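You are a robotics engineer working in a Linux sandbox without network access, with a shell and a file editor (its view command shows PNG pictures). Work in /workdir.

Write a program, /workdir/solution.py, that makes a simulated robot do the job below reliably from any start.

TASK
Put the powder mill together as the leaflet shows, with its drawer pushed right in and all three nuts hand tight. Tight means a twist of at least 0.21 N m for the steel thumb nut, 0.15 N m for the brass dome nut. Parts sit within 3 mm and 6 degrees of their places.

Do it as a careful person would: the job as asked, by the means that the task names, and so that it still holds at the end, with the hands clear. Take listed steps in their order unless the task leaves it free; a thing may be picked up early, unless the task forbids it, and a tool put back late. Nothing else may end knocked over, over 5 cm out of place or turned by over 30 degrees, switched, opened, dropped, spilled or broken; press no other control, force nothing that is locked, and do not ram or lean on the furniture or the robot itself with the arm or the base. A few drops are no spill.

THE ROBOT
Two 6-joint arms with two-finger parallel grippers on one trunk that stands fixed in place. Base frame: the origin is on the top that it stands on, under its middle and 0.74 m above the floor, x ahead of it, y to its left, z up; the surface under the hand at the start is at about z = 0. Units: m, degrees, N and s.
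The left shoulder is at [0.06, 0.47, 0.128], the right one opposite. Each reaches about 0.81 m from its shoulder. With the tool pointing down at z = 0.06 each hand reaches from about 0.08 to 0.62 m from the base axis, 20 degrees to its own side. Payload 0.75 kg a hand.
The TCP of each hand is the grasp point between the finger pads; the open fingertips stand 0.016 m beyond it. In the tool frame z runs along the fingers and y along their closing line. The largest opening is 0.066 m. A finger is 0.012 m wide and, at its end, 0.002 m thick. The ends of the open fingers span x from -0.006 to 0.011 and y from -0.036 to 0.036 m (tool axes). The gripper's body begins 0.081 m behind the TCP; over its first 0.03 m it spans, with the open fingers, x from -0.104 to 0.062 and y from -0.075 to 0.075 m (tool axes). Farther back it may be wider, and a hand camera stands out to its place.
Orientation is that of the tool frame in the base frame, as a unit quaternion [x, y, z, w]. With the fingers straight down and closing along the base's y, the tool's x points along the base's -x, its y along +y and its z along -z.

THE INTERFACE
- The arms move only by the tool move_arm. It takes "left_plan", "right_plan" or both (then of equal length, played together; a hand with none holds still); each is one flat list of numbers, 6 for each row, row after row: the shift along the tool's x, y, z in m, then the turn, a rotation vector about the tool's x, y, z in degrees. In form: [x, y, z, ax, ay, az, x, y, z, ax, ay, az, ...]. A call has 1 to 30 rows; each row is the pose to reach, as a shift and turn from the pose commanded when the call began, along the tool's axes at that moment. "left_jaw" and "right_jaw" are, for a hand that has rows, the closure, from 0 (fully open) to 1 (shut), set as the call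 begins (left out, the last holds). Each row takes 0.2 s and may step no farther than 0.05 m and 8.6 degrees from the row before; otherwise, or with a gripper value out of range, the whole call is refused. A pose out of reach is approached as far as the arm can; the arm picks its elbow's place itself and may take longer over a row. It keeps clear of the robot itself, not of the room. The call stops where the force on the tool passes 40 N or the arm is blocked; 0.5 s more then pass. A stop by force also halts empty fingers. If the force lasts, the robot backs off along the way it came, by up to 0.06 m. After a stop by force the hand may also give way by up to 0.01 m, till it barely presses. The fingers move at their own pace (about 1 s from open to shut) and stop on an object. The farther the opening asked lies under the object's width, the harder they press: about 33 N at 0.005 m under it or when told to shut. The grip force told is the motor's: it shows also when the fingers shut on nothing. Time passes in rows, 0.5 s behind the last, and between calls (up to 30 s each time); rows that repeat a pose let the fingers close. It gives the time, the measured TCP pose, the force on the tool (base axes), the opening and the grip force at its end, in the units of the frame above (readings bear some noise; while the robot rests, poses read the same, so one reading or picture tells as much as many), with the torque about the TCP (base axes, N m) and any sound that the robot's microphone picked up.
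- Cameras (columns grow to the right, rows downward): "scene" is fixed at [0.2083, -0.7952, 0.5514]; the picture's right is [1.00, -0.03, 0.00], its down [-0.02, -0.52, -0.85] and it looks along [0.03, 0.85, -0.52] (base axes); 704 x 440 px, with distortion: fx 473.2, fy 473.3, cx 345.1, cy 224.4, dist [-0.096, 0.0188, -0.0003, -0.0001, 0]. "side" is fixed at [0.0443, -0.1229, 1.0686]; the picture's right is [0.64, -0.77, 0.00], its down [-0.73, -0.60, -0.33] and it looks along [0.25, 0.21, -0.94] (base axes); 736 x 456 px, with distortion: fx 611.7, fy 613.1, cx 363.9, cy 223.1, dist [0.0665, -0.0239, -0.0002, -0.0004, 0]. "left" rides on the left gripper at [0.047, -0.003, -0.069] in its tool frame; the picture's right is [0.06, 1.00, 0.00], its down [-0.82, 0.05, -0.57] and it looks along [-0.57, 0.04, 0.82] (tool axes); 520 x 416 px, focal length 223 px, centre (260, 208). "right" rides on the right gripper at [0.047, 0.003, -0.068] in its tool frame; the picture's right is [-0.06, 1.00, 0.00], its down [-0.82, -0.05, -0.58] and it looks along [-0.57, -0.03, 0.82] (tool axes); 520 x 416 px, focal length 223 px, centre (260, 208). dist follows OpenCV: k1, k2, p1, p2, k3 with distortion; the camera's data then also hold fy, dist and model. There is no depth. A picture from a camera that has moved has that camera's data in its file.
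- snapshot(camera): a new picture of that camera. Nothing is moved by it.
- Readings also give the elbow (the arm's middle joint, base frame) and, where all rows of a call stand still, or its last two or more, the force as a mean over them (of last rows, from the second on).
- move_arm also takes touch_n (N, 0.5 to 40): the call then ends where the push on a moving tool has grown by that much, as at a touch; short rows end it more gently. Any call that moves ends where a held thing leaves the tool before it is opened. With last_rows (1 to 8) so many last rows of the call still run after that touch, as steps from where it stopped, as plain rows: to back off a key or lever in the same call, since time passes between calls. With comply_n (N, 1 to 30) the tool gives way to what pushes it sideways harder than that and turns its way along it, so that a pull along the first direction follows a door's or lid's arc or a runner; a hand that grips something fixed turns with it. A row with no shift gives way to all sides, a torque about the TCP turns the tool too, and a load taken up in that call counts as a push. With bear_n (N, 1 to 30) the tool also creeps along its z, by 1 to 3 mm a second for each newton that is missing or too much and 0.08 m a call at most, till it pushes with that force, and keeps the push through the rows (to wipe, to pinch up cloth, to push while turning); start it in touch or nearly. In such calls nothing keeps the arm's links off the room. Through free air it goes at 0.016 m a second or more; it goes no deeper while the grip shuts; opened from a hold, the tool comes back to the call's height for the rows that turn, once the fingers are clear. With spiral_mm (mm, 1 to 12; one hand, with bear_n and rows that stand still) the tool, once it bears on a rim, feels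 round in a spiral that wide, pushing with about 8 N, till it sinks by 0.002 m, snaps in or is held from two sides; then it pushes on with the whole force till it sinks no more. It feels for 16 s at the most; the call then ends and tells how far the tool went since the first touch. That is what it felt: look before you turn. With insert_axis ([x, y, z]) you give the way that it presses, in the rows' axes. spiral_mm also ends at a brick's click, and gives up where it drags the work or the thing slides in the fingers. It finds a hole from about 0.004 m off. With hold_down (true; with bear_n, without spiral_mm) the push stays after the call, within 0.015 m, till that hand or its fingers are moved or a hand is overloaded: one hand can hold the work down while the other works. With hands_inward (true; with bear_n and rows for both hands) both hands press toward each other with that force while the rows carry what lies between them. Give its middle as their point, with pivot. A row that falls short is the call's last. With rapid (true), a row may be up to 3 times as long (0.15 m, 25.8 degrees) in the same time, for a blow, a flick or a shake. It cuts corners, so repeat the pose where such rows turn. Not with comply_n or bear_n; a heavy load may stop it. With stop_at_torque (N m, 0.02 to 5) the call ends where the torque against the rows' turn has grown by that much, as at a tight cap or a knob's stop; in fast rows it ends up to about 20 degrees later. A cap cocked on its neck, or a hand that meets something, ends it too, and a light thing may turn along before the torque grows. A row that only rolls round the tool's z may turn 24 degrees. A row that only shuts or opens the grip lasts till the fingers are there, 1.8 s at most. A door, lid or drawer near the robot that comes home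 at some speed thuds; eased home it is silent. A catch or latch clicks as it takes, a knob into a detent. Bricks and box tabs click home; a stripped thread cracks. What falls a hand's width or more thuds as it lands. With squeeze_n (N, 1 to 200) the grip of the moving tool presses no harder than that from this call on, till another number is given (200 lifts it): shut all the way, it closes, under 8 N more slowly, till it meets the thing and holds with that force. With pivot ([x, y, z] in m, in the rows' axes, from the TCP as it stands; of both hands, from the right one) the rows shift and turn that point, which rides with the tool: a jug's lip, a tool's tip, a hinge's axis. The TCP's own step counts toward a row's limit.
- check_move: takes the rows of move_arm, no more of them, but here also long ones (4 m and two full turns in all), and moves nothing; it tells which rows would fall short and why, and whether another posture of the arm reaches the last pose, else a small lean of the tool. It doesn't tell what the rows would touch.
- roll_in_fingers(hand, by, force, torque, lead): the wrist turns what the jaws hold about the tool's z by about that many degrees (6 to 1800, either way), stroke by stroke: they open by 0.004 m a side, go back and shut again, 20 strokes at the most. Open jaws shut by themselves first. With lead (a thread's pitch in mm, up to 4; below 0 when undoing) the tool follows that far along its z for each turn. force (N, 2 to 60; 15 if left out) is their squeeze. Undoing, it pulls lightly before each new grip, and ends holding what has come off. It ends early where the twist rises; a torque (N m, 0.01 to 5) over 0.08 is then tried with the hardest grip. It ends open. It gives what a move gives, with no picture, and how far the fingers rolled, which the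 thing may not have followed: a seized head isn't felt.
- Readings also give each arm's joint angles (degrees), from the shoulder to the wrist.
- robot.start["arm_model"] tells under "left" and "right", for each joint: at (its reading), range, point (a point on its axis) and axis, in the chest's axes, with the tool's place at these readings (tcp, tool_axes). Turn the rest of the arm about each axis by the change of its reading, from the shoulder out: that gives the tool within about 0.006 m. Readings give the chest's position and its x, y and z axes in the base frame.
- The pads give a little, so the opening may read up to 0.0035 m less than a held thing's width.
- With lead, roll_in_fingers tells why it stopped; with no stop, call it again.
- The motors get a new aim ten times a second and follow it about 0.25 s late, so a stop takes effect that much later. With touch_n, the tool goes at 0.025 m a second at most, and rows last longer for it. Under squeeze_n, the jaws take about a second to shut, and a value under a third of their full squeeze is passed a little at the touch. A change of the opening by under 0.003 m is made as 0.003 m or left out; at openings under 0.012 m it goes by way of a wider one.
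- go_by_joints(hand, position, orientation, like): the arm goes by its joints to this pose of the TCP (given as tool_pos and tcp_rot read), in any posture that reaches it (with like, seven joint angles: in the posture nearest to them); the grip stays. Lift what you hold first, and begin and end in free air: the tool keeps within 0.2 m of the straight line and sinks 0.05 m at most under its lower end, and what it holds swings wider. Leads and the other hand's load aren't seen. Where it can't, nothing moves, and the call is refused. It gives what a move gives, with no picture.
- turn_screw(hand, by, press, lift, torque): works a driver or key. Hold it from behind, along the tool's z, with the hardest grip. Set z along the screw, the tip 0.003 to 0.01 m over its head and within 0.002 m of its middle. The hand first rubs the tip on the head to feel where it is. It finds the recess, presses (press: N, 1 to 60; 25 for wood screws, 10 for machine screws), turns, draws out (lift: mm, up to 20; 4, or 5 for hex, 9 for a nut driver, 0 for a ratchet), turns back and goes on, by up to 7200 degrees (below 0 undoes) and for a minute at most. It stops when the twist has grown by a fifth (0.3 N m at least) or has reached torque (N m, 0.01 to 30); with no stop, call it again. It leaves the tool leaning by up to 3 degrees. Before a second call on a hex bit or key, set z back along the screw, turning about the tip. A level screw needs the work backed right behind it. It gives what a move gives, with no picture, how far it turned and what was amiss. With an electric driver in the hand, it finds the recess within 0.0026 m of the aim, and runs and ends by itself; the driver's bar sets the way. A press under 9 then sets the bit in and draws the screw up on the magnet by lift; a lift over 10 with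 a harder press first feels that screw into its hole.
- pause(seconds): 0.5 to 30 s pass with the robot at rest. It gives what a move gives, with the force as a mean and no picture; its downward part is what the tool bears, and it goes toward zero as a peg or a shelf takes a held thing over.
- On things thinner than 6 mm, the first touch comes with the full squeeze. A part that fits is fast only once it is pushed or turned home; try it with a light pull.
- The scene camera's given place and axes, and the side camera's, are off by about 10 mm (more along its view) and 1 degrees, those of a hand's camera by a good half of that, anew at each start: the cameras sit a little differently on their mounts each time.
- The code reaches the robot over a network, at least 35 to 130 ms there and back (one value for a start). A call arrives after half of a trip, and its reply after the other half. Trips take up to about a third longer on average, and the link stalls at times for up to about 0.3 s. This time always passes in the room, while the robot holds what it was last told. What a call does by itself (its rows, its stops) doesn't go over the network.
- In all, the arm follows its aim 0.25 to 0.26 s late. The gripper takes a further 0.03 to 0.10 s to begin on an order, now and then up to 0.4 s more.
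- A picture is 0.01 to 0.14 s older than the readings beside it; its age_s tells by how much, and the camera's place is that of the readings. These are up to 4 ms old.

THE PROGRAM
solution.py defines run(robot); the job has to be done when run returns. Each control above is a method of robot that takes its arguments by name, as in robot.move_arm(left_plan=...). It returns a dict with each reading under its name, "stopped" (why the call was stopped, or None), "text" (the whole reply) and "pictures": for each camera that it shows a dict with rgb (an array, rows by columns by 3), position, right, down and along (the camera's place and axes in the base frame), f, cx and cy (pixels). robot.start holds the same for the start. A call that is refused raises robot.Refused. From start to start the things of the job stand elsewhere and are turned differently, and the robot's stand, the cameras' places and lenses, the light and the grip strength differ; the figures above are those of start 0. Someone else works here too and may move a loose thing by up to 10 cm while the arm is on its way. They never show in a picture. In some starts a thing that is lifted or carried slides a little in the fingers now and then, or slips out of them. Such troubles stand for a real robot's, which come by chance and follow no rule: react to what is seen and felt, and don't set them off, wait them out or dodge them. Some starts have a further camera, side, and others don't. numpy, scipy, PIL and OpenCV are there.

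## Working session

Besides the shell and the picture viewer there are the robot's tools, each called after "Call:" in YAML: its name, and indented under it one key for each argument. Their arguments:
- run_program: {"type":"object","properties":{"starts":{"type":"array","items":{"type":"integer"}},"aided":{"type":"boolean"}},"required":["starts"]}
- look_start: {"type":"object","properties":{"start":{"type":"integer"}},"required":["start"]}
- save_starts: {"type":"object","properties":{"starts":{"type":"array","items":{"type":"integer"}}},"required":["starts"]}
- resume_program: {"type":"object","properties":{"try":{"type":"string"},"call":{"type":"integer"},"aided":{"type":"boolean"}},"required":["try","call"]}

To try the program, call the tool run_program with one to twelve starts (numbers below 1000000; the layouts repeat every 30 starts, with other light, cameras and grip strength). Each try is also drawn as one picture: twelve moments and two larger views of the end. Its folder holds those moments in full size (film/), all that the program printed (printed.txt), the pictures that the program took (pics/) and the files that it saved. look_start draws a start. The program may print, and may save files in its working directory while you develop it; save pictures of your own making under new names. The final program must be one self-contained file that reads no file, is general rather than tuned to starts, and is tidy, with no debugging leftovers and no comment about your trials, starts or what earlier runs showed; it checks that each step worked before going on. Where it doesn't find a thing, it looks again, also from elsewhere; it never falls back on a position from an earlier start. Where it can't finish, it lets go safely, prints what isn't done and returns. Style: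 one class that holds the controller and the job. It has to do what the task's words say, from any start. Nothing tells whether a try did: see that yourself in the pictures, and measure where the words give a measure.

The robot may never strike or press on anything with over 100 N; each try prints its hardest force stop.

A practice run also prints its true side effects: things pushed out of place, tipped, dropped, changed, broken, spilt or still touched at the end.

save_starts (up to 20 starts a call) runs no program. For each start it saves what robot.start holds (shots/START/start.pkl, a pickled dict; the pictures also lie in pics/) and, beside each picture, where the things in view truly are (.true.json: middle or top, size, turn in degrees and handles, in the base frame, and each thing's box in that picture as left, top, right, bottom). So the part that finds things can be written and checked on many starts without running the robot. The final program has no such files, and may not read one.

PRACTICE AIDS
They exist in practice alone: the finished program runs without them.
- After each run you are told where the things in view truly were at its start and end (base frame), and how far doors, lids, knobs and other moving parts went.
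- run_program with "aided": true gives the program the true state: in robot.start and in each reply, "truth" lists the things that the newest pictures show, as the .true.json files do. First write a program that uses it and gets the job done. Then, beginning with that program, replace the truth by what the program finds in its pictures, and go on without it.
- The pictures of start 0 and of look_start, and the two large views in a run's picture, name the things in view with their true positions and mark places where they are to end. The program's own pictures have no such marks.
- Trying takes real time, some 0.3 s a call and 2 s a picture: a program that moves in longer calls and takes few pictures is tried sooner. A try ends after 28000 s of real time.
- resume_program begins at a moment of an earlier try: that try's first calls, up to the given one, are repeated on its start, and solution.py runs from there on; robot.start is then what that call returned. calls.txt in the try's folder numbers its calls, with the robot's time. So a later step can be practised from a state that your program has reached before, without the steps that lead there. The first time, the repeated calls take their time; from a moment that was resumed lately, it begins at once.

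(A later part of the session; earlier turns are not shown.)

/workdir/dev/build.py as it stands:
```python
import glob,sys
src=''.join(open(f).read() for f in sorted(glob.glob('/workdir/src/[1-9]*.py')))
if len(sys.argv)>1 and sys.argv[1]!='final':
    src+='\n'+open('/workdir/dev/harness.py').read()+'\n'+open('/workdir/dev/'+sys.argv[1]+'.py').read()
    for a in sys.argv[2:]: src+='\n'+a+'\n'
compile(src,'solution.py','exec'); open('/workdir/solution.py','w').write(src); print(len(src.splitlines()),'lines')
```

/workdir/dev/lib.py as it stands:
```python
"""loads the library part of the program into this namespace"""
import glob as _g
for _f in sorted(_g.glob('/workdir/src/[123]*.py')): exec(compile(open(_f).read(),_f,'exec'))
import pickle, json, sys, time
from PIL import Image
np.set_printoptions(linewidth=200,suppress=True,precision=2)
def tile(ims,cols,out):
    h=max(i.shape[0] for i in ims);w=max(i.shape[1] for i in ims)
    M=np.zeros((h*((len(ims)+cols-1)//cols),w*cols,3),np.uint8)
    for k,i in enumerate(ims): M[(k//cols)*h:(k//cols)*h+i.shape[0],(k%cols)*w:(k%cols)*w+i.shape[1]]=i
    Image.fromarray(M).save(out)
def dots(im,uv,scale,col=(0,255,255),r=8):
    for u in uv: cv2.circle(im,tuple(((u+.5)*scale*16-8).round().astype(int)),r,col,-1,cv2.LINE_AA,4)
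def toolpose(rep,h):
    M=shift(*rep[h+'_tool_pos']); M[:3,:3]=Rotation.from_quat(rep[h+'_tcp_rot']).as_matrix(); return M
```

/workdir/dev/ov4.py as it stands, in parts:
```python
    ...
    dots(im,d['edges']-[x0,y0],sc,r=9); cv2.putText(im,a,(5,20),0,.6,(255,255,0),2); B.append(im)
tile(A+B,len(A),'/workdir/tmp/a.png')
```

Call:
run_program:
  starts: [1000,1001,1002,1003,1004,1005,1006,1007,1008,1009,1010,1011]

```text
start 1000: the program ran to its end; ended at 1392 s after 1129 calls; force stops 0; side effects: none; picture: runs/040_start1000/film.png
truly, at the start (base frame, m): powder drawer middle [0.201, 0.114, 0.017], turned -143.0 degrees; ring burr middle [0.314, 0.155, 0.011], turned 78.0 degrees; burr spindle middle [0.381, 0.198, 0.078], turned -99.0 degrees; brass hopper middle [0.406, 0.064, 0.027], turned -148.0 degrees; green bridge bar middle [0.101, -0.101, 0.006], turned -88.0 degrees; cream spacer collar middle [0.288, -0.355, 0.009], turned -153.0 degrees; red crank middle [0.392, -0.08, 0.022], turned -63.0 degrees; steel thumb nut middle [0.167, -0.057, 0.007], turned -179.0 degrees; steel thumb nut middle [0.255, -0.217, 0.007], turned 15.0 degrees; brass dome nut middle [0.211, -0.359, 0.011], turned -39.0 degrees; mill leaflet middle [0.578, -0.103, 0.133], turned -99.0 degrees; red spring clip middle [0.3, 0.384, 0.016], turned -92.0 degrees; red spring clip middle [0.394, 0.368, 0.016], turned -104.0 degrees
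truly, at the end (base frame, m): powder drawer middle [0.279, -0.063, 0.025], turned -100.0 degrees; ring burr middle [0.296, -0.067, 0.073], turned 96.0 degrees; burr spindle middle [0.296, -0.067, 0.12], turned -104.0 degrees; brass hopper middle [0.296, -0.068, 0.097], turned -93.0 degrees; green bridge bar middle [0.296, -0.066, 0.136], turned -99.0 degrees; cream spacer collar middle [0.296, -0.067, 0.151], turned -120.0 degrees; red crank middle [0.261, -0.08, 0.183], turned -159.0 degrees; steel thumb nut middle [0.305, -0.015, 0.149], turned 72.0 degrees; steel thumb nut middle [0.288, -0.118, 0.149], turned 159.0 degrees; brass dome nut middle [0.296, -0.067, 0.189], turned -140.0 degrees; pale mould half middle [0.37, 0.463, 0.023], turned -4.0 degrees; red spring clip middle [0.3, 0.384, 0.016], turned -92.0 degrees; red spring clip middle [0.394, 0.368, 0.016], turned -104.0 degrees; mould leaflet middle [0.648, 0.594, 0.133], turned -99.0 degrees; dark mould half middle [0.427, 0.809, 0.023], turned -13.0 degrees
start the drawer: the drawer is not where it was
put in the spindle: the spindle slipped out of the fingers
put in the crank: the crank is not on its seat
put in the crank: the crank is not on its seat
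put in the crank: the crank is not on its seat
The mill is put together.

start 1001: the program ran to its end; ended at 911 s after 684 calls; force stops 0; side effects: none; picture: runs/040_start1001/film.png
truly, at the start (base frame, m): powder drawer middle [0.181, 0.117, 0.017], turned -2.0 degrees; ring burr middle [0.166, 0.292, 0.011], turned -97.0 degrees; burr spindle middle [0.39, 0.231, 0.078], turned -103.0 degrees; brass hopper middle [0.337, 0.094, 0.027], turned -113.0 degrees; green bridge bar middle [0.142, -0.176, 0.006], turned -127.0 degrees; cream spacer collar middle [0.353, -0.09, 0.009], turned 164.0 degrees; red crank middle [0.419, -0.06, 0.022], turned -113.0 degrees; steel thumb nut middle [0.384, -0.157, 0.007], turned 65.0 degrees; steel thumb nut middle [0.287, -0.161, 0.007], turned -49.0 degrees; brass dome nut middle [0.271, -0.36, 0.011], turned -1.0 degrees; mill leaflet middle [0.562, -0.088, 0.133], turned -105.0 degrees; red spring clip middle [0.32, 0.422, 0.016], turned -96.0 degrees; red spring clip middle [0.412, 0.401, 0.016], turned -108.0 degrees
truly, at the end (base frame, m): powder drawer middle [0.273, -0.023, 0.025], turned -103.0 degrees; ring burr middle [0.29, -0.028, 0.073], turned -112.0 degrees; burr spindle middle [0.29, -0.028, 0.12], turned -168.0 degrees; brass hopper middle [0.29, -0.029, 0.097], turned 28.0 degrees; green bridge bar middle [0.291, -0.027, 0.136], turned 77.0 degrees; cream spacer collar middle [0.29, -0.028, 0.151], turned 60.0 degrees; red crank middle [0.254, -0.039, 0.183], turned -163.0 degrees; steel thumb nut middle [0.278, -0.079, 0.149], turned -94.0 degrees; steel thumb nut middle [0.301, 0.023, 0.149], turned -100.0 degrees; brass dome nut middle [0.29, -0.028, 0.189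], turned -3.0 degrees; red spring clip middle [0.32, 0.422, 0.016], turned -96.0 degrees; pale mould half middle [0.394, 0.497, 0.023], turned -8.0 degrees; red spring clip middle [0.412, 0.401, 0.016], turned -108.0 degrees; mould leaflet middle [0.679, 0.612, 0.133], turned -103.0 degrees
The mill is put together.

start 1002: the program ran to its end; ended at 1070 s after 752 calls; force stops 0; side effects: none; picture: runs/040_start1002/film.png
truly, at the start (base frame, m): powder drawer middle [0.429, 0.159, 0.017], turned -136.0 degrees; ring burr middle [0.387, 0.327, 0.011], turned -178.0 degrees; burr spindle middle [0.381, 0.257, 0.078], turned -92.0 degrees; brass hopper middle [0.162, -0.015, 0.027], turned -133.0 degrees; green bridge bar middle [0.18, -0.199, 0.006], turned -26.0 degrees; cream spacer collar middle [0.358, -0.253, 0.009], turned 36.0 degrees; red crank middle [0.301, -0.354, 0.022], turned 23.0 degrees; steel thumb nut middle [0.267, -0.103, 0.007], turned -149.0 degrees; steel thumb nut middle [0.386, -0.156, 0.007], turned -54.0 degrees; brass dome nut middle [0.32, -0.192, 0.011], turned -60.0 degrees; mill leaflet middle [0.608, 0.061, 0.133], turned -91.0 degrees; red spring clip middle [0.277, 0.43, 0.016], turned -85.0 degrees; red spring clip middle [0.372, 0.427, 0.016], turned -97.0 degrees
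truly, at the end (base frame, m): powder drawer middle [0.315, -0.015, 0.025], turned -92.0 degrees; ring burr middle [0.332, -0.018, 0.073], turned -119.0 degrees; burr spindle middle [0.331, -0.018, 0.12], turned -96.0 degrees; brass hopper middle [0.332, -0.018, 0.097], turned 7.0 degrees; green bridge bar middle [0.332, -0.017, 0.136], turned -92.0 degrees; cream spacer collar middle [0.331, -0.017, 0.151], turned 42.0 degrees; red crank middle [0.298, -0.036, 0.182], turned -151.0 degrees; steel thumb nut middle [0.334, 0.035, 0.149], turned -170.0 degrees; steel thumb nut middle [0.33, -0.069, 0.149], turned 37.0 degrees; brass dome nut middle [0.331, -0.018, 0.189], turned 82.0 degrees; red spring clip middle [0.277, 0.43, 0.016], turned -85.0 degrees; pale mould half middle [0.336, 0.518, 0.023], turned 3.0 degrees; red spring clip middle [0.372, 0.427, 0.016], turned -97.0 degrees; mould leaflet middle [0.595, 0.684, 0.133], turned -92.0 degrees
The mill is put together.

start 1003: the program ran to its end; ended at 937 s after 686 calls; force stops 0; side effects: none; picture: runs/040_start1003/film.png
truly, at the start (base frame, m): powder drawer middle [0.117, 0.146, 0.017], turned -139.0 degrees; ring burr middle [0.294, 0.326, 0.011], turned -37.0 degrees; burr spindle middle [0.372, 0.207, 0.078], turned -98.0 degrees; brass hopper middle [0.316, 0.062, 0.027], turned 132.0 degrees; green bridge bar middle [0.203, -0.213, 0.006], turned 176.0 degrees; cream spacer collar middle [0.196, -0.371, 0.009], turned -119.0 degrees; red crank middle [0.119, -0.004, 0.022], turned -120.0 degrees; steel thumb nut middle [0.334, -0.202, 0.007], turned -42.0 degrees; steel thumb nut middle [0.337, -0.277, 0.007], turned -12.0 degrees; brass dome nut middle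 [0.443, -0.377, 0.011], turned -155.0 degrees; mill leaflet middle [0.547, -0.007, 0.133], turned -102.0 degrees; red spring clip middle [0.381, 0.378, 0.016], turned -103.0 degrees; red spring clip middle [0.287, 0.391, 0.016], turned -91.0 degrees
truly, at the end (base frame, m): powder drawer middle [0.277, -0.056, 0.025], turned -98.0 degrees; burr spindle middle [0.293, -0.059, 0.12], turned -42.0 degrees; brass hopper middle [0.294, -0.06, 0.097], turned -138.0 degrees; green bridge bar middle [0.293, -0.059, 0.136], turned -98.0 degrees; cream spacer collar middle [0.293, -0.059, 0.151], turned -102.0 degrees; red crank middle [0.258, -0.074, 0.182], turned -157.0 degrees; steel thumb nut middle [0.301, -0.008, 0.149], turned 66.0 degrees; steel thumb nut middle [0.286, -0.111, 0.149], turned -6.0 degrees; brass dome nut middle [0.292, -0.06, 0.189], turned -89.0 degrees; pale mould half middle [0.355, 0.473, 0.023], turned -3.0 degrees; red spring clip middle [0.287, 0.391, 0.016], turned -91.0 degrees; red spring clip middle [0.381, 0.378, 0.016], turned -103.0 degrees; mould leaflet middle [0.63, 0.61, 0.133], turned -98.0 degrees
The mill is put together.

start 1004: the program ran to its end; ended at 1036 s after 741 calls; force stops 0; side effects: none; picture: runs/040_start1004/film.png
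truly, at the start (base frame, m): powder drawer middle [0.161, 0.021, 0.017], turned -156.0 degrees; ring burr middle [0.198, 0.133, 0.011], turned 119.0 degrees; burr spindle middle [0.351, 0.176, 0.078], turned -89.0 degrees; brass hopper middle [0.324, 0.028, 0.027], turned -114.0 degrees; green bridge bar middle [0.132, -0.132, 0.006], turned -46.0 degrees; cream spacer collar middle [0.284, -0.417, 0.009], turned -79.0 degrees; red crank middle [0.391, -0.433, 0.022], turned -121.0 degrees; steel thumb nut middle [0.099, -0.236, 0.007], turned 112.0 degrees; steel thumb nut middle [0.344, -0.311, 0.007], turned -78.0 degrees; brass dome nut middle [0.452, -0.312, 0.011], turned 152.0 degrees; pale mould half middle [0.295, 0.436, 0.023], turned 6.0 degrees; mould leaflet middle [0.546, 0.613, 0.133], turned -89.0 degrees; red spring clip middle [0.335, 0.346, 0.016], turned -94.0 degrees; red spring clip middle [0.24, 0.345, 0.016], turned -82.0 degrees; mill leaflet middle [0.593, -0.096, 0.133], turned -89.0 degrees; dark mould half middle [0.291, 0.786, 0.023], turned -3.0 degrees
truly, at the end (base frame, m): powder drawer middle [0.297, -0.098, 0.025], turned -90.0 degrees; ring burr middle [0.314, -0.1, 0.073], turned -32.0 degrees; burr spindle middle [0.313, -0.099, 0.12], turned -33.0 degrees; brass hopper middle [0.314, -0.101, 0.097], turned 12.0 degrees; green bridge bar middle [0.314, -0.099, 0.136], turned -89.0 degrees; cream spacer collar middle [0.313, -0.099, 0.151], turned -49.0 degrees; red crank middle [0.281, -0.12, 0.182], turned -148.0 degrees; steel thumb nut middle [0.314, -0.047, 0.149], turned 89.0 degrees; steel thumb nut middle [0.315, -0.151, 0.149], turned -75.0 degrees; brass dome nut middle [0.313, -0.1, 0.189], turned 28.0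 degrees; pale mould half middle [0.295, 0.436, 0.023], turned 6.0 degrees; red spring clip middle [0.335, 0.346, 0.016], turned -94.0 degrees; red spring clip middle [0.24, 0.345, 0.016], turned -82.0 degrees; mould leaflet middle [0.546, 0.613, 0.133], turned -89.0 degrees
put in the ring burr: the ring burr slipped out of the fingers
The mill is put together.

start 1005: the program ran to its end; ended at 1036 s after 703 calls; force stops 0; side effects: none; picture: runs/040_start1005/film.png
truly, at the start (base frame, m): powder drawer middle [0.163, -0.126, 0.017], turned -93.0 degrees; ring burr middle [0.4, 0.002, 0.011], turned 53.0 degrees; burr spindle middle [0.313, 0.098, 0.078], turned -77.0 degrees; brass hopper middle [0.19, 0.078, 0.027], turned 21.0 degrees; green bridge bar middle [0.256, -0.446, 0.006], turned -1.0 degrees; cream spacer collar middle [0.48, -0.546, 0.009], turned -177.0 degrees; red crank middle [0.418, -0.133, 0.022], turned -91.0 degrees; steel thumb nut middle [0.333, -0.325, 0.007], turned -153.0 degrees; steel thumb nut middle [0.46, -0.392, 0.007], turned 70.0 degrees; brass dome nut middle [0.407, -0.549, 0.011], turned -163.0 degrees; mould leaflet middle [0.411, 0.566, 0.133], turned -77.0 degrees; pale mould half middle [0.203, 0.34, 0.023], turned 18.0 degrees; red spring clip middle [0.261, 0.26, 0.016], turned -82.0 degrees; red spring clip middle [0.168, 0.24, 0.016], turned -70.0 degrees; dark mould half middle [0.126, 0.682, 0.023], turned 9.0 degrees; piercing pin middle [0.165, 0.787, 0.042], turned -77.0 degrees
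truly, at the end (base frame, m): powder drawer middle [0.317, -0.182, 0.025], turned -78.0 degrees; ring burr middle [0.334, -0.179, 0.073], turned -159.0 degrees; burr spindle middle [0.333, -0.179, 0.12], turned -141.0 degrees; brass hopper middle [0.334, -0.179, 0.097], turned -163.0 degrees; green bridge bar middle [0.334, -0.179, 0.136], turned 102.0 degrees; cream spacer collar middle [0.333, -0.179, 0.151], turned -123.0 degrees; red crank middle [0.306, -0.205, 0.182], turned -137.0 degrees; steel thumb nut middle [0.345, -0.23, 0.149], turned -36.0 degrees; steel thumb nut middle [0.323, -0.128, 0.149], turned 103.0 degrees; brass dome nut middle [0.333, -0.18, 0.189], turned -77.0 degrees; mould leaflet middle [0.411, 0.566, 0.133], turned -77.0 degrees; pale mould half middle [0.203, 0.34, 0.023], turned 18.0 degrees; red spring clip middle [0.261, 0.26, 0.016], turned -82.0 degrees; red spring clip middle [0.168, 0.24, 0.016], turned -70.0 degrees; dark mould half middle [0.126, 0.682, 0.023], turned 9.0 degrees; piercing pin middle [0.165, 0.787, 0.042], turned -77.0 degrees
put in the crank: the crank is not where it was
The mill is put together.

start 1006: the program ran to its end; ended at 1134 s after 854 calls; force stops 0; side effects: none; picture: runs/040_start1006/film.png
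truly, at the start (base frame, m): powder drawer middle [0.238, 0.164, 0.017], turned 176.0 degrees; ring burr middle [0.451, 0.328, 0.011], turned 104.0 degrees; burr spindle middle [0.342, 0.291, 0.078], turned -82.0 degrees; brass hopper middle [0.112, 0.132, 0.027], turned 149.0 degrees; green bridge bar middle [0.131, -0.197, 0.006], turned 23.0 degrees; cream spacer collar middle [0.479, -0.087, 0.009], turned -157.0 degrees; red crank middle [0.186, -0.069, 0.022], turned -120.0 degrees; steel thumb nut middle [0.293, -0.08, 0.007], turned 173.0 degrees; steel thumb nut middle [0.426, -0.188, 0.007], turned -90.0 degrees; brass dome nut middle [0.486, -0.242, 0.011], turned 5.0 degrees; mill leaflet middle [0.609, 0.047, 0.133], turned -82.0 degrees
truly, at the end (base frame, m): powder drawer middle [0.322, 0.011, 0.025], turned -81.0 degrees; ring burr middle [0.34, 0.012, 0.073], turned 36.0 degrees; burr spindle middle [0.339, 0.013, 0.12], turned -147.0 degrees; brass hopper middle [0.34, 0.012, 0.097], turned 24.0 degrees; green bridge bar middle [0.339, 0.014, 0.136], turned -82.0 degrees; cream spacer collar middle [0.339, 0.013, 0.151], turned -138.0 degrees; red crank middle [0.309, -0.01, 0.182], turned -142.0 degrees; steel thumb nut middle [0.333, 0.065, 0.149], turned 141.0 degrees; steel thumb nut middle [0.347, -0.038, 0.149], turned -97.0 degrees; brass dome nut middle [0.339, 0.013, 0.189], turned -166.0 degrees; red spring clip middle [0.304, 0.458, 0.016], turned -87.0 degrees; pale mould half middle [0.253, 0.542, 0.023], turned 13.0 degrees; red spring clip middle [0.21, 0.445, 0.016], turned -75.0 degrees; mould leaflet middle [0.48, 0.749, 0.133], turned -82.0 degrees
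The mill is put together.

start 1007: the program ran to its end; ended at 1039 s after 735 calls; force stops 0; side effects: none; picture: runs/040_start1007/film.png
truly, at the start (base frame, m): powder drawer middle [0.187, 0.044, 0.017], turned 103.0 degrees; ring burr middle [0.442, -0.092, 0.011], turned -120.0 degrees; burr spindle middle [0.365, 0.209, 0.078], turned -86.0 degrees; brass hopper middle [0.378, 0.106, 0.027], turned 180.0 degrees; green bridge bar middle [0.26, -0.232, 0.006], turned 14.0 degrees; cream spacer collar middle [0.464, -0.255, 0.009], turned 96.0 degrees; red crank middle [0.181, -0.078, 0.022], turned 114.0 degrees; steel thumb nut middle [0.313, -0.165, 0.007], turned -88.0 degrees; steel thumb nut middle [0.36, -0.244, 0.007], turned 3.0 degrees; brass dome nut middle [0.354, -0.301, 0.011], turned -16.0 degrees; mill leaflet middle [0.621, -0.048, 0.133], turned -86.0 degrees; red spring clip middle [0.243, 0.37, 0.016], turned -79.0 degrees; red spring clip middle [0.338, 0.377, 0.016], turned -91.0 degrees
truly, at the end (base frame, m): powder drawer middle [0.329, -0.069, 0.025], turned -86.0 degrees; ring burr middle [0.346, -0.068, 0.073], turned -56.0 degrees; burr spindle middle [0.346, -0.068, 0.12], turned -90.0 degrees; brass hopper middle [0.347, -0.068, 0.097], turned -87.0 degrees; green bridge bar middle [0.347, -0.068, 0.136], turned 94.0 degrees; cream spacer collar middle [0.347, -0.068, 0.151], turned 77.0 degrees; red crank middle [0.315, -0.089, 0.183], turned -147.0 degrees; steel thumb nut middle [0.342, -0.017, 0.149], turned 165.0 degrees; steel thumb nut middle [0.35, -0.12, 0.149], turned 141.0 degrees; brass dome nut middle [0.346, -0.068, 0.189], turned 98.0 degrees; pale mould half middle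 [0.292, 0.464, 0.023], turned 9.0 degrees; red spring clip middle [0.338, 0.377, 0.016], turned -91.0 degrees; red spring clip middle [0.243, 0.37, 0.016], turned -79.0 degrees; mould leaflet middle [0.531, 0.658, 0.133], turned -86.0 degrees; dark mould half middle [0.265, 0.813, 0.023], turned 0.0 degrees
The mill is put together.

start 1008: the program ran to its end; ended at 1109 s after 821 calls; force stops 0; side effects: none; picture: runs/040_start1008/film.png
truly, at the start (base frame, m): powder drawer middle [0.237, 0.096, 0.017], turned 93.0 degrees; ring burr middle [0.268, 0.228, 0.011], turned 47.0 degrees; burr spindle middle [0.365, 0.215, 0.078], turned -89.0 degrees; brass hopper middle [0.44, -0.016, 0.027], turned -156.0 degrees; green bridge bar middle [0.071, -0.213, 0.006], turned 161.0 degrees; cream spacer collar middle [0.276, -0.269, 0.009], turned -27.0 degrees; red crank middle [0.16, -0.006, 0.022], turned 59.0 degrees; steel thumb nut middle [0.214, -0.087, 0.007], turned 83.0 degrees; steel thumb nut middle [0.2, -0.196, 0.007], turned 51.0 degrees; brass dome nut middle [0.477, -0.304, 0.011], turned 94.0 degrees; red spring clip middle [0.251, 0.382, 0.016], turned -82.0 degrees; red spring clip middle [0.346, 0.385, 0.016], turned -94.0 degrees; mill leaflet middle [0.616, -0.047, 0.133], turned -88.0 degrees
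truly, at the end (base frame, m): powder drawer middle [0.315, -0.062, 0.025], turned -89.0 degrees; ring burr middle [0.333, -0.06, 0.073], turned 123.0 degrees; burr spindle middle [0.332, -0.061, 0.12], turned 147.0 degrees; brass hopper middle [0.333, -0.06, 0.097], turned 86.0 degrees; green bridge bar middle [0.332, -0.061, 0.136], turned 91.0 degrees; cream spacer collar middle [0.332, -0.061, 0.151], turned -14.0 degrees; red crank middle [0.299, -0.081, 0.182], turned -149.0 degrees; steel thumb nut middle [0.333, -0.113, 0.149], turned -69.0 degrees; steel thumb nut middle [0.331, -0.009, 0.149], turned 31.0 degrees; brass dome nut middle [0.331, -0.062, 0.189], turned -139.0 degrees; pale mould half middle [0.304, 0.474, 0.023], turned 6.0 degrees; red spring clip middle [0.346, 0.385, 0.016], turned -94.0 degrees; mould leaflet middle [0.553, 0.655, 0.133], turned -89.0 degrees
The mill is put together.

start 1009: the program ran to its end; ended at 1324 s after 1051 calls; force stops 0; side effects: none; picture: runs/040_start1009/film.png
truly, at the start (base frame, m): powder drawer middle [0.238, 0.171, 0.017], turned -179.0 degrees; ring burr middle [0.464, 0.301, 0.011], turned 81.0 degrees; burr spindle middle [0.366, 0.302, 0.078], turned -94.0 degrees; brass hopper middle [0.419, 0.089, 0.027], turned -9.0 degrees; green bridge bar middle [0.133, -0.068, 0.006], turned 174.0 degrees; cream spacer collar middle [0.432, -0.156, 0.009], turned -84.0 degrees; red crank middle [0.129, -0.219, 0.022], turned 115.0 degrees; steel thumb nut middle [0.349, -0.113, 0.007], turned -81.0 degrees; steel thumb nut middle [0.212, -0.137, 0.007], turned 177.0 degrees; brass dome nut middle [0.201, -0.321, 0.011], turned -11.0 degrees; mill leaflet middle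 [0.582, 0.009, 0.133], turned -94.0 degrees; red spring clip middle [0.364, 0.473, 0.016], turned -99.0 degrees; red spring clip middle [0.269, 0.48, 0.016], turned -87.0 degrees
truly, at the end (base frame, m): powder drawer middle [0.288, 0.033, 0.025], turned -94.0 degrees; ring burr middle [0.305, 0.031, 0.073], turned -57.0 degrees; burr spindle middle [0.304, 0.031, 0.12], turned 22.0 degrees; brass hopper middle [0.306, 0.03, 0.097], turned -65.0 degrees; green bridge bar middle [0.304, 0.031, 0.136], turned 86.0 degrees; cream spacer collar middle [0.304, 0.031, 0.151], turned -82.0 degrees; red crank middle [0.27, 0.014, 0.182], turned -154.0 degrees; steel thumb nut middle [0.3, -0.021, 0.149], turned 6.0 degrees; steel thumb nut middle [0.309, 0.083, 0.149], turned 50.0 degrees; brass dome nut middle [0.303, 0.031, 0.189], turned -93.0 degrees; red spring clip middle [0.269, 0.48, 0.016], turned -87.0 degrees; red spring clip middle [0.364, 0.473, 0.016], turned -99.0 degrees; pale mould half middle [0.332, 0.565, 0.023], turned 1.0 degrees; mould leaflet middle [0.597, 0.72, 0.133], turned -94.0 degrees
put in the spindle: the spindle slipped out of the fingers
put in the crank: the crank does not go down
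put in the crank: the crank does not go down
The mill is put together.

start 1010: the program ran to its end; ended at 922 s after 674 calls; force stops 0; side effects: none; picture: runs/040_start1010/film.png
truly, at the start (base frame, m): powder drawer middle [0.206, -0.108, 0.017], turned -74.0 degrees; ring burr middle [0.156, -0.04, 0.011], turned 172.0 degrees; burr spindle middle [0.33, 0.022, 0.078], turned -78.0 degrees; brass hopper middle [0.402, -0.069, 0.027], turned 102.0 degrees; green bridge bar middle [0.274, -0.406, 0.006], turned -155.0 degrees; cream spacer collar middle [0.192, -0.286, 0.009], turned 120.0 degrees; red crank middle [0.444, -0.277, 0.022], turned -107.0 degrees; steel thumb nut middle [0.402, -0.404, 0.007], turned -46.0 degrees; steel thumb nut middle [0.512, -0.423, 0.007], turned 135.0 degrees; brass dome nut middle [0.569, -0.476, 0.011], turned 159.0 degrees; mould leaflet middle [0.434, 0.489, 0.133], turned -78.0 degrees; dark mould half middle [0.15, 0.608, 0.023], turned 8.0 degrees; pale mould half middle [0.223, 0.266, 0.023], turned 17.0 degrees; piercing pin middle [0.191, 0.714, 0.042], turned -78.0 degrees; piercing pin middle [0.153, 0.706, 0.042], turned -78.0 degrees; piercing pin middle [0.116, 0.698, 0.042], turned -78.0 degrees
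truly, at the end (base frame, m): powder drawer middle [0.331, -0.257, 0.025], turned -78.0 degrees; ring burr middle [0.348, -0.254, 0.073], turned 170.0 degrees; burr spindle middle [0.348, -0.255, 0.12], turned -82.0 degrees; brass hopper middle [0.348, -0.253, 0.097], turned 107.0 degrees; green bridge bar middle [0.348, -0.255, 0.136], turned 102.0 degrees; cream spacer collar middle [0.348, -0.255, 0.151], turned 117.0 degrees; red crank middle [0.32, -0.28, 0.183], turned -137.0 degrees; steel thumb nut middle [0.358, -0.306, 0.149], turned 88.0 degrees; steel thumb nut middle [0.337, -0.204, 0.149], turned -151.0 degrees; brass dome nut middle [0.348, -0.255, 0.189], turned 179.0 degrees; mould leaflet middle [0.434, 0.489, 0.133], turned -78.0 degrees; dark mould half middle [0.15, 0.608, 0.023], turned 8.0 degrees; pale mould half middle [0.223, 0.266, 0.023], turned 17.0 degrees; piercing pin middle [0.191, 0.714, 0.042], turned -78.0 degrees; piercing pin middle [0.153, 0.706, 0.042], turned -78.0 degrees; piercing pin middle [0.116, 0.698, 0.042], turned -78.0 degrees
start the drawer: the collar is not where it was
The mill is put together.

start 1011: the program ran to its end; ended at 983 s after 710 calls; force stops 0; side effects: none; picture: runs/040_start1011/film.png
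truly, at the start (base frame, m): powder drawer middle [0.224, 0.119, 0.017], turned 39.0 degrees; ring burr middle [0.533, 0.253, 0.011], turned -45.0 degrees; burr spindle middle [0.396, 0.258, 0.078], turned -92.0 degrees; brass hopper middle [0.458, -0.029, 0.027], turned 80.0 degrees; green bridge bar middle [0.361, -0.342, 0.006], turned -131.0 degrees; cream spacer collar middle [0.105, -0.022, 0.009], turned -106.0 degrees; red crank middle [0.148, -0.26, 0.022], turned 39.0 degrees; steel thumb nut middle [0.417, -0.125, 0.007], turned -12.0 degrees; steel thumb nut middle [0.292, -0.149, 0.007], turned -90.0 degrees; brass dome nut middle [0.458, -0.199, 0.011], turned 114.0 degrees; mill leaflet middle [0.629, -0.021, 0.133], turned -93.0 degrees; red spring clip middle [0.294, 0.432, 0.016], turned -85.0 degrees
truly, at the end (base frame, m): powder drawer middle [0.328, -0.013, 0.025], turned -92.0 degrees; ring burr middle [0.345, -0.015, 0.073], turned -108.0 degrees; burr spindle middle [0.345, -0.015, 0.12], turned -98.0 degrees; brass hopper middle [0.346, -0.014, 0.097], turned 130.0 degrees; green bridge bar middle [0.346, -0.014, 0.136], turned 88.0 degrees; cream spacer collar middle [0.345, -0.015, 0.151], turned 94.0 degrees; red crank middle [0.312, -0.033, 0.183], turned -152.0 degrees; steel thumb nut middle [0.343, -0.067, 0.149], turned 60.0 degrees; steel thumb nut middle [0.347, 0.037, 0.149], turned -74.0 degrees; brass dome nut middle [0.345, -0.015, 0.189], turned -137.0 degrees; pale mould half middle [0.353, 0.52, 0.023], turned 3.0 degrees; red spring clip middle [0.388, 0.429, 0.016], turned -97.0 degrees; mould leaflet middle [0.613, 0.684, 0.133], turned -92.0 degrees
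The mill is put together.
```

```bash
cd /workdir; cp solution.py tmp/solution_040.py; rm -rf tmp/src_040; cp -r src tmp/src_040; ls runs/040_start1000; ls runs/040_start1000/pics | wc -l; sed -n 1,3p runs/040_start1000/calls.txt | cut -c1-250; grep -n go_by runs/040_start1000/calls.txt | cut -c1-40 | tr '\n' ' '; echo;  grep -n go_by runs/040_start1009/calls.txt | cut -c1-30 | tr '\n' ' '; ls runs/040_start1000/pics | tail -3
```

```text
calls.txt
film
film.png
pics
printed.txt
solution.py
590
1 0.8 s go_by_joints
2 1.6 s go_by_joints
3 1.6 s snapshot
1:1 0.8 s go_by_joints 2:2 1.6 s go_by_joints 77:77 116.8 s go_by_joints 78:78 117.5 s go_by_joints 235:235 326.8 s go_by_joints 236:236 327.6 s go_by_joints 478:478 636.7 s go_by_joints 479:479 637.5 s go_by_joints 494:494 654.2 s go_by_joints 495:495 655.0 s go_by_joints 507:507 668.7 s go_by_joints 508:508 669.4 s go_by_joints 563:563 761.8 s go_by_joints 564:564 762.6 s go_by_joints 579:579 781.2 s go_by_joints 580:580 782.0 s go_by_joints 711:711 903.5 s go_by_joints 712:712 904.3 s go_by_joints 797:797 982.6 s go_by_joints 798:798 983.4 s go_by_joints 903:903 1084.3 s go_by_joints 904:904 1085.1 s go_by_joints 1055:1055 1281.4 s go_by_joints 1056:1056 1282.2 s go_by_joints 1076:1076 1312.9 s go_by_joints 1077:1077 1313.6 s go_by_joints 1097:1097 1344.8 s go_by_joints 1098:1098 1345.6 s go_by_joints 1108:1108 1356.7 s go_by_joints 1109:1109 1357.4 s go_by_joints 
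1:1 0.8 s go_by_joints 2:2 1.6 s go_by_joints 161:161 213.6 s go_by_joints 162:162 214.4 s go_by_joints 408:408 538.1 s go_by_joints 409:409 538.9 s go_by_joints 424:424 556.2 s go_by_joints 425:425 557.0 s go_by_joints 494:494 669.8 s go_by_joints 495:495 670.6 s go_by_joints 510:510 689.4 s go_by_joints 511:511 690.2 s go_by_joints 668:668 817.4 s go_by_joints 669:669 818.1 s go_by_joints 823:823 982.8 s go_by_joints 824:824 983.6 s go_by_joints 997:997 1247.1 s go_by_joints 998:998 1247.9 s go_by_joints 1017:1017 1278.6 s go_by_joint 1018:1018 1279.4 s go_by_joint 1028:1028 1290.8 s go_by_joint 1029:1029 1291.7 s go_by_joint 994_right.png
999_right.json
999_right.png
```

View /workdir/runs/040_start1000/film.png

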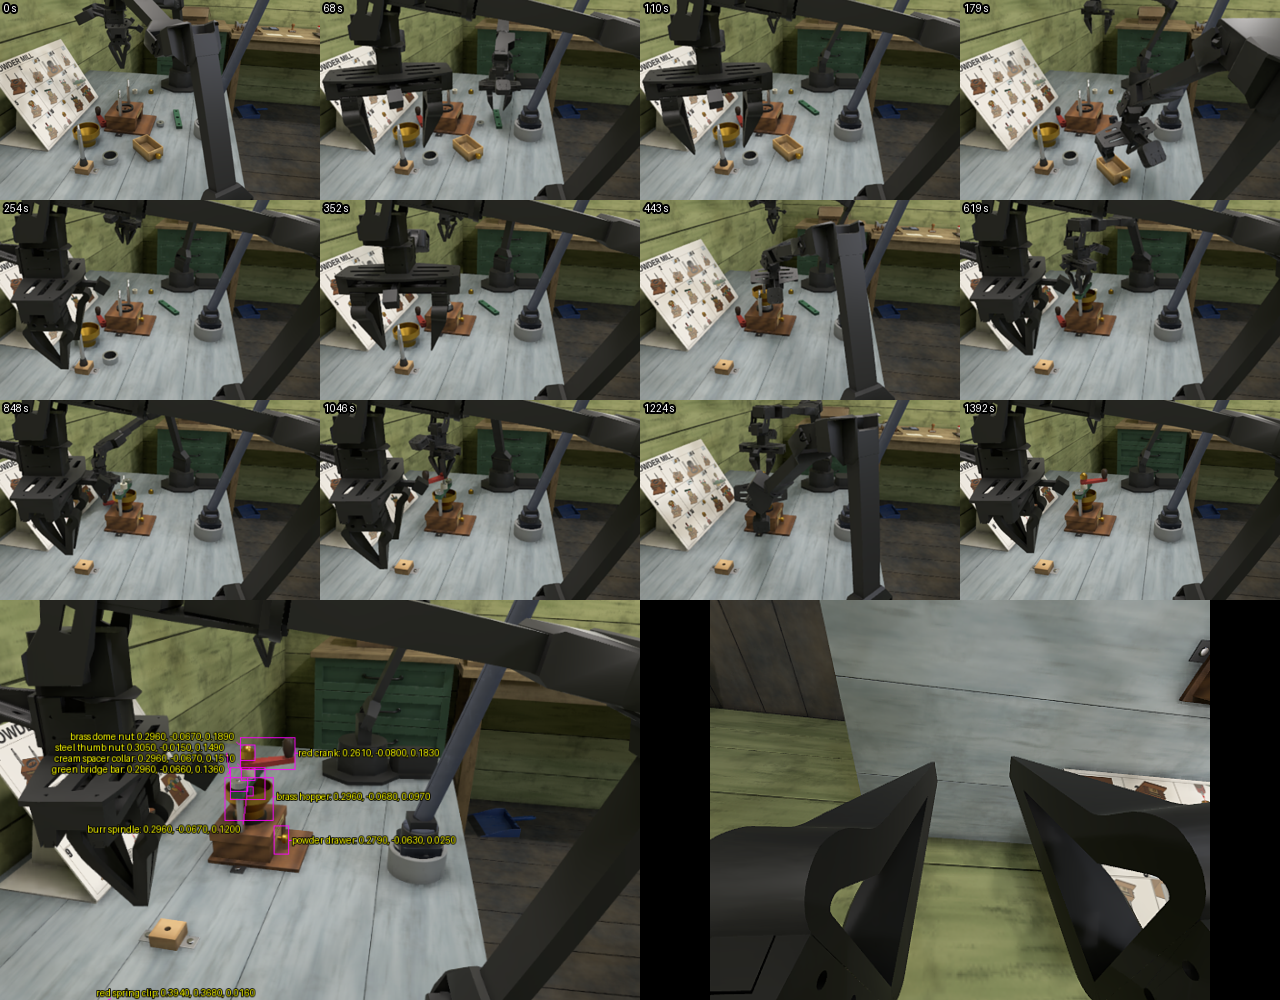

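```bash
cd /workdir/dev; cat > pc.py <<'EOF'
"""pc.py run scale cols x0,y0,x1,y1 n... : the nearest saved pictures at or before these calls"""
import sys,os,cv2,numpy as np
from lib import tile
run=sys.argv[1]; sc=float(sys.argv[2]); x0,y0,x1,y1=map(int,sys.argv[4].split(',')); D=f'/workdir/runs/{run}/pics/'
F=sorted((int(f.split('_')[0]),f) for f in os.listdir(D) if f.endswith('.png')); ims=[]
for n in sys.argv[5:]:
    f=[f for k,f in F if k<=int(n)][-1]; im=cv2.resize(cv2.imread(D+f)[y0:y1,x0:x1,::-1],None,fx=sc,fy=sc,interpolation=cv2.INTER_CUBIC); cv2.putText(im,f,(5,20),0,.6,(255,255,0),2); ims.append(im)
tile(ims,int(sys.argv[3]),'/workdir/tmp/a.png')
EOF
ls ../runs/040_start1000/pics | grep png | sed 's/.png//' | sort -n | awk -F_ '$1>620 && $1<1000{printf "%s%s ",$1,substr($2,1,1)}'; python pc.py 040_start1000 0.72 4 0,0,520,416 640 660 690 701 704 710 770 787 790 796 893 902
```

```text
630r 633r 635r 639r 641r 646r 648r 661r 664r 666r 668r 672r 675r 681r 686r 693r 697r 699r 703r 705r 709r 712r 716r 718r 720r 724r 726r 729r 733r 735r 737r 746r 749r 752r 755r 761r 763r 765r 767r 769r 771r 773l 775l 777l 779l 781l 783l 785r 787r 792r 794r 796r 798r 803r 805r 808r 812r 814r 816r 820r 822r 826r 833r 836r 839r 842r 850r 852r 855r 857r 859r 861r 863r 865r 868l 870l 872l 874l 876l 878l 880l 882l 885r 887r 891r 893r 899r 904r 908r 910r 915r 919r 921r 923r 927r 929r 933r 941r 944r 947r 950r 956r 958r 960r 962r 964r 966r 968r 971r 974l 976l 978l 980l 982l 984l 986l 988l 992r 994r 999r 
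```

View /workdir/tmp/a.png

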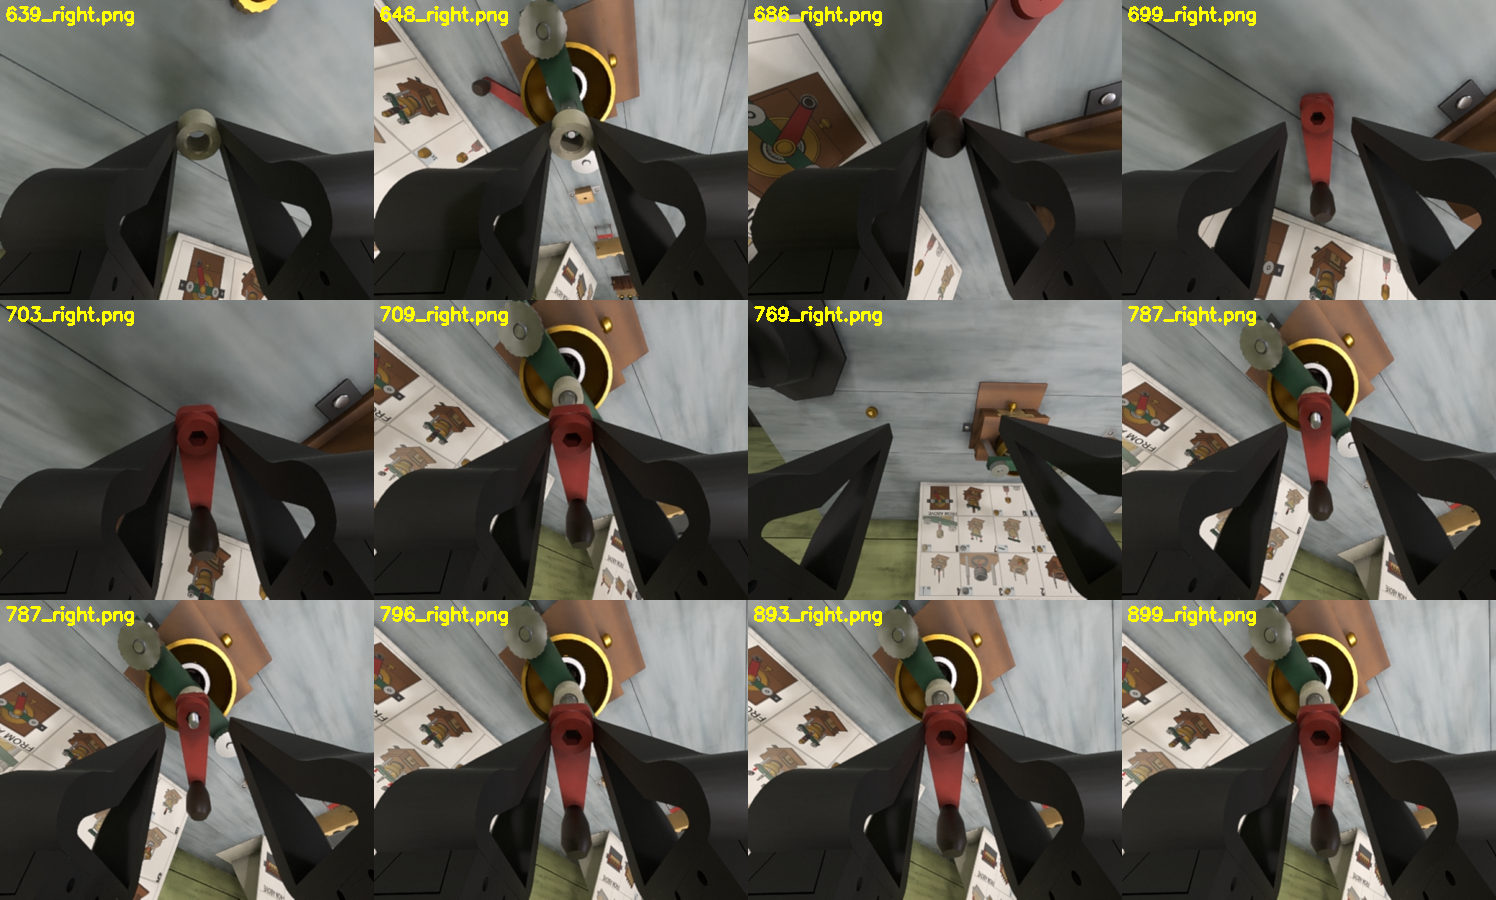

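```bash
cd /workdir/dev; python pc.py 040_start1000 1.55 5 175,60,375,320 735 746 749 752 755 833 836 842 1020 1030; ls ../runs/040_start1000/pics | grep png | sed 's/.png//' | sort -n | awk -F_ '$1>990 && $1<1060{printf "%s%s ",$1,substr($2,1,1)}'
```

```text
992r 994r 999r 1001r 1003r 1005r 1010r 1012r 1016r 1024r 1027r 1029r 1033r 1037r 1039r 1042r 1048r 1051r 1054r 1056l 1059r 
```

View /workdir/tmp/a.png

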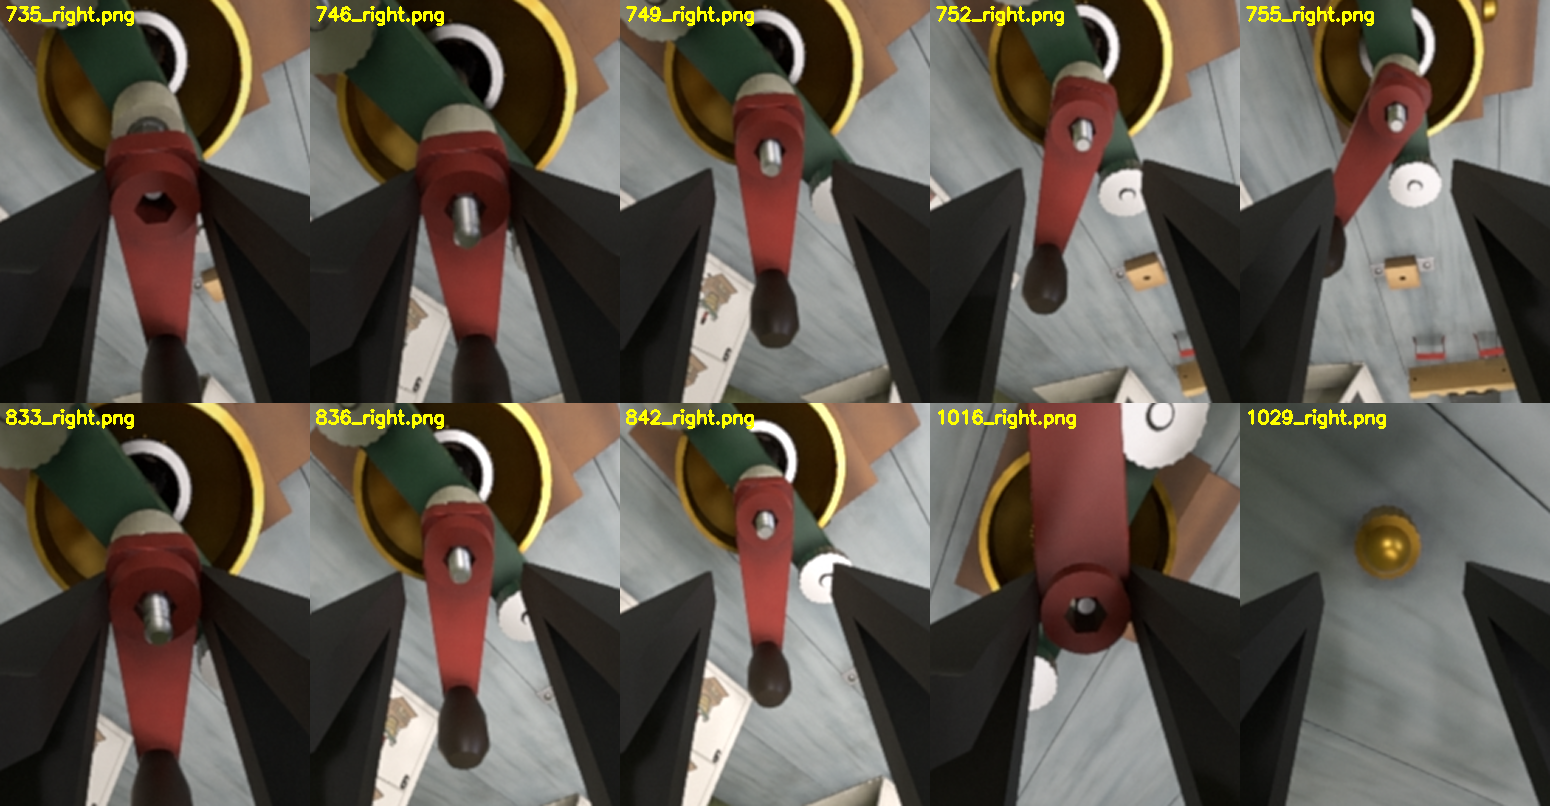

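```bash
cd /workdir/dev; python build.py t12 "MAXCALLS=1500"; rm -rf ../runs/0[012]*/pics ../runs/03[0-7]*/pics; du -sh ../runs
```

```text
2090 lines
13G	../runs
```

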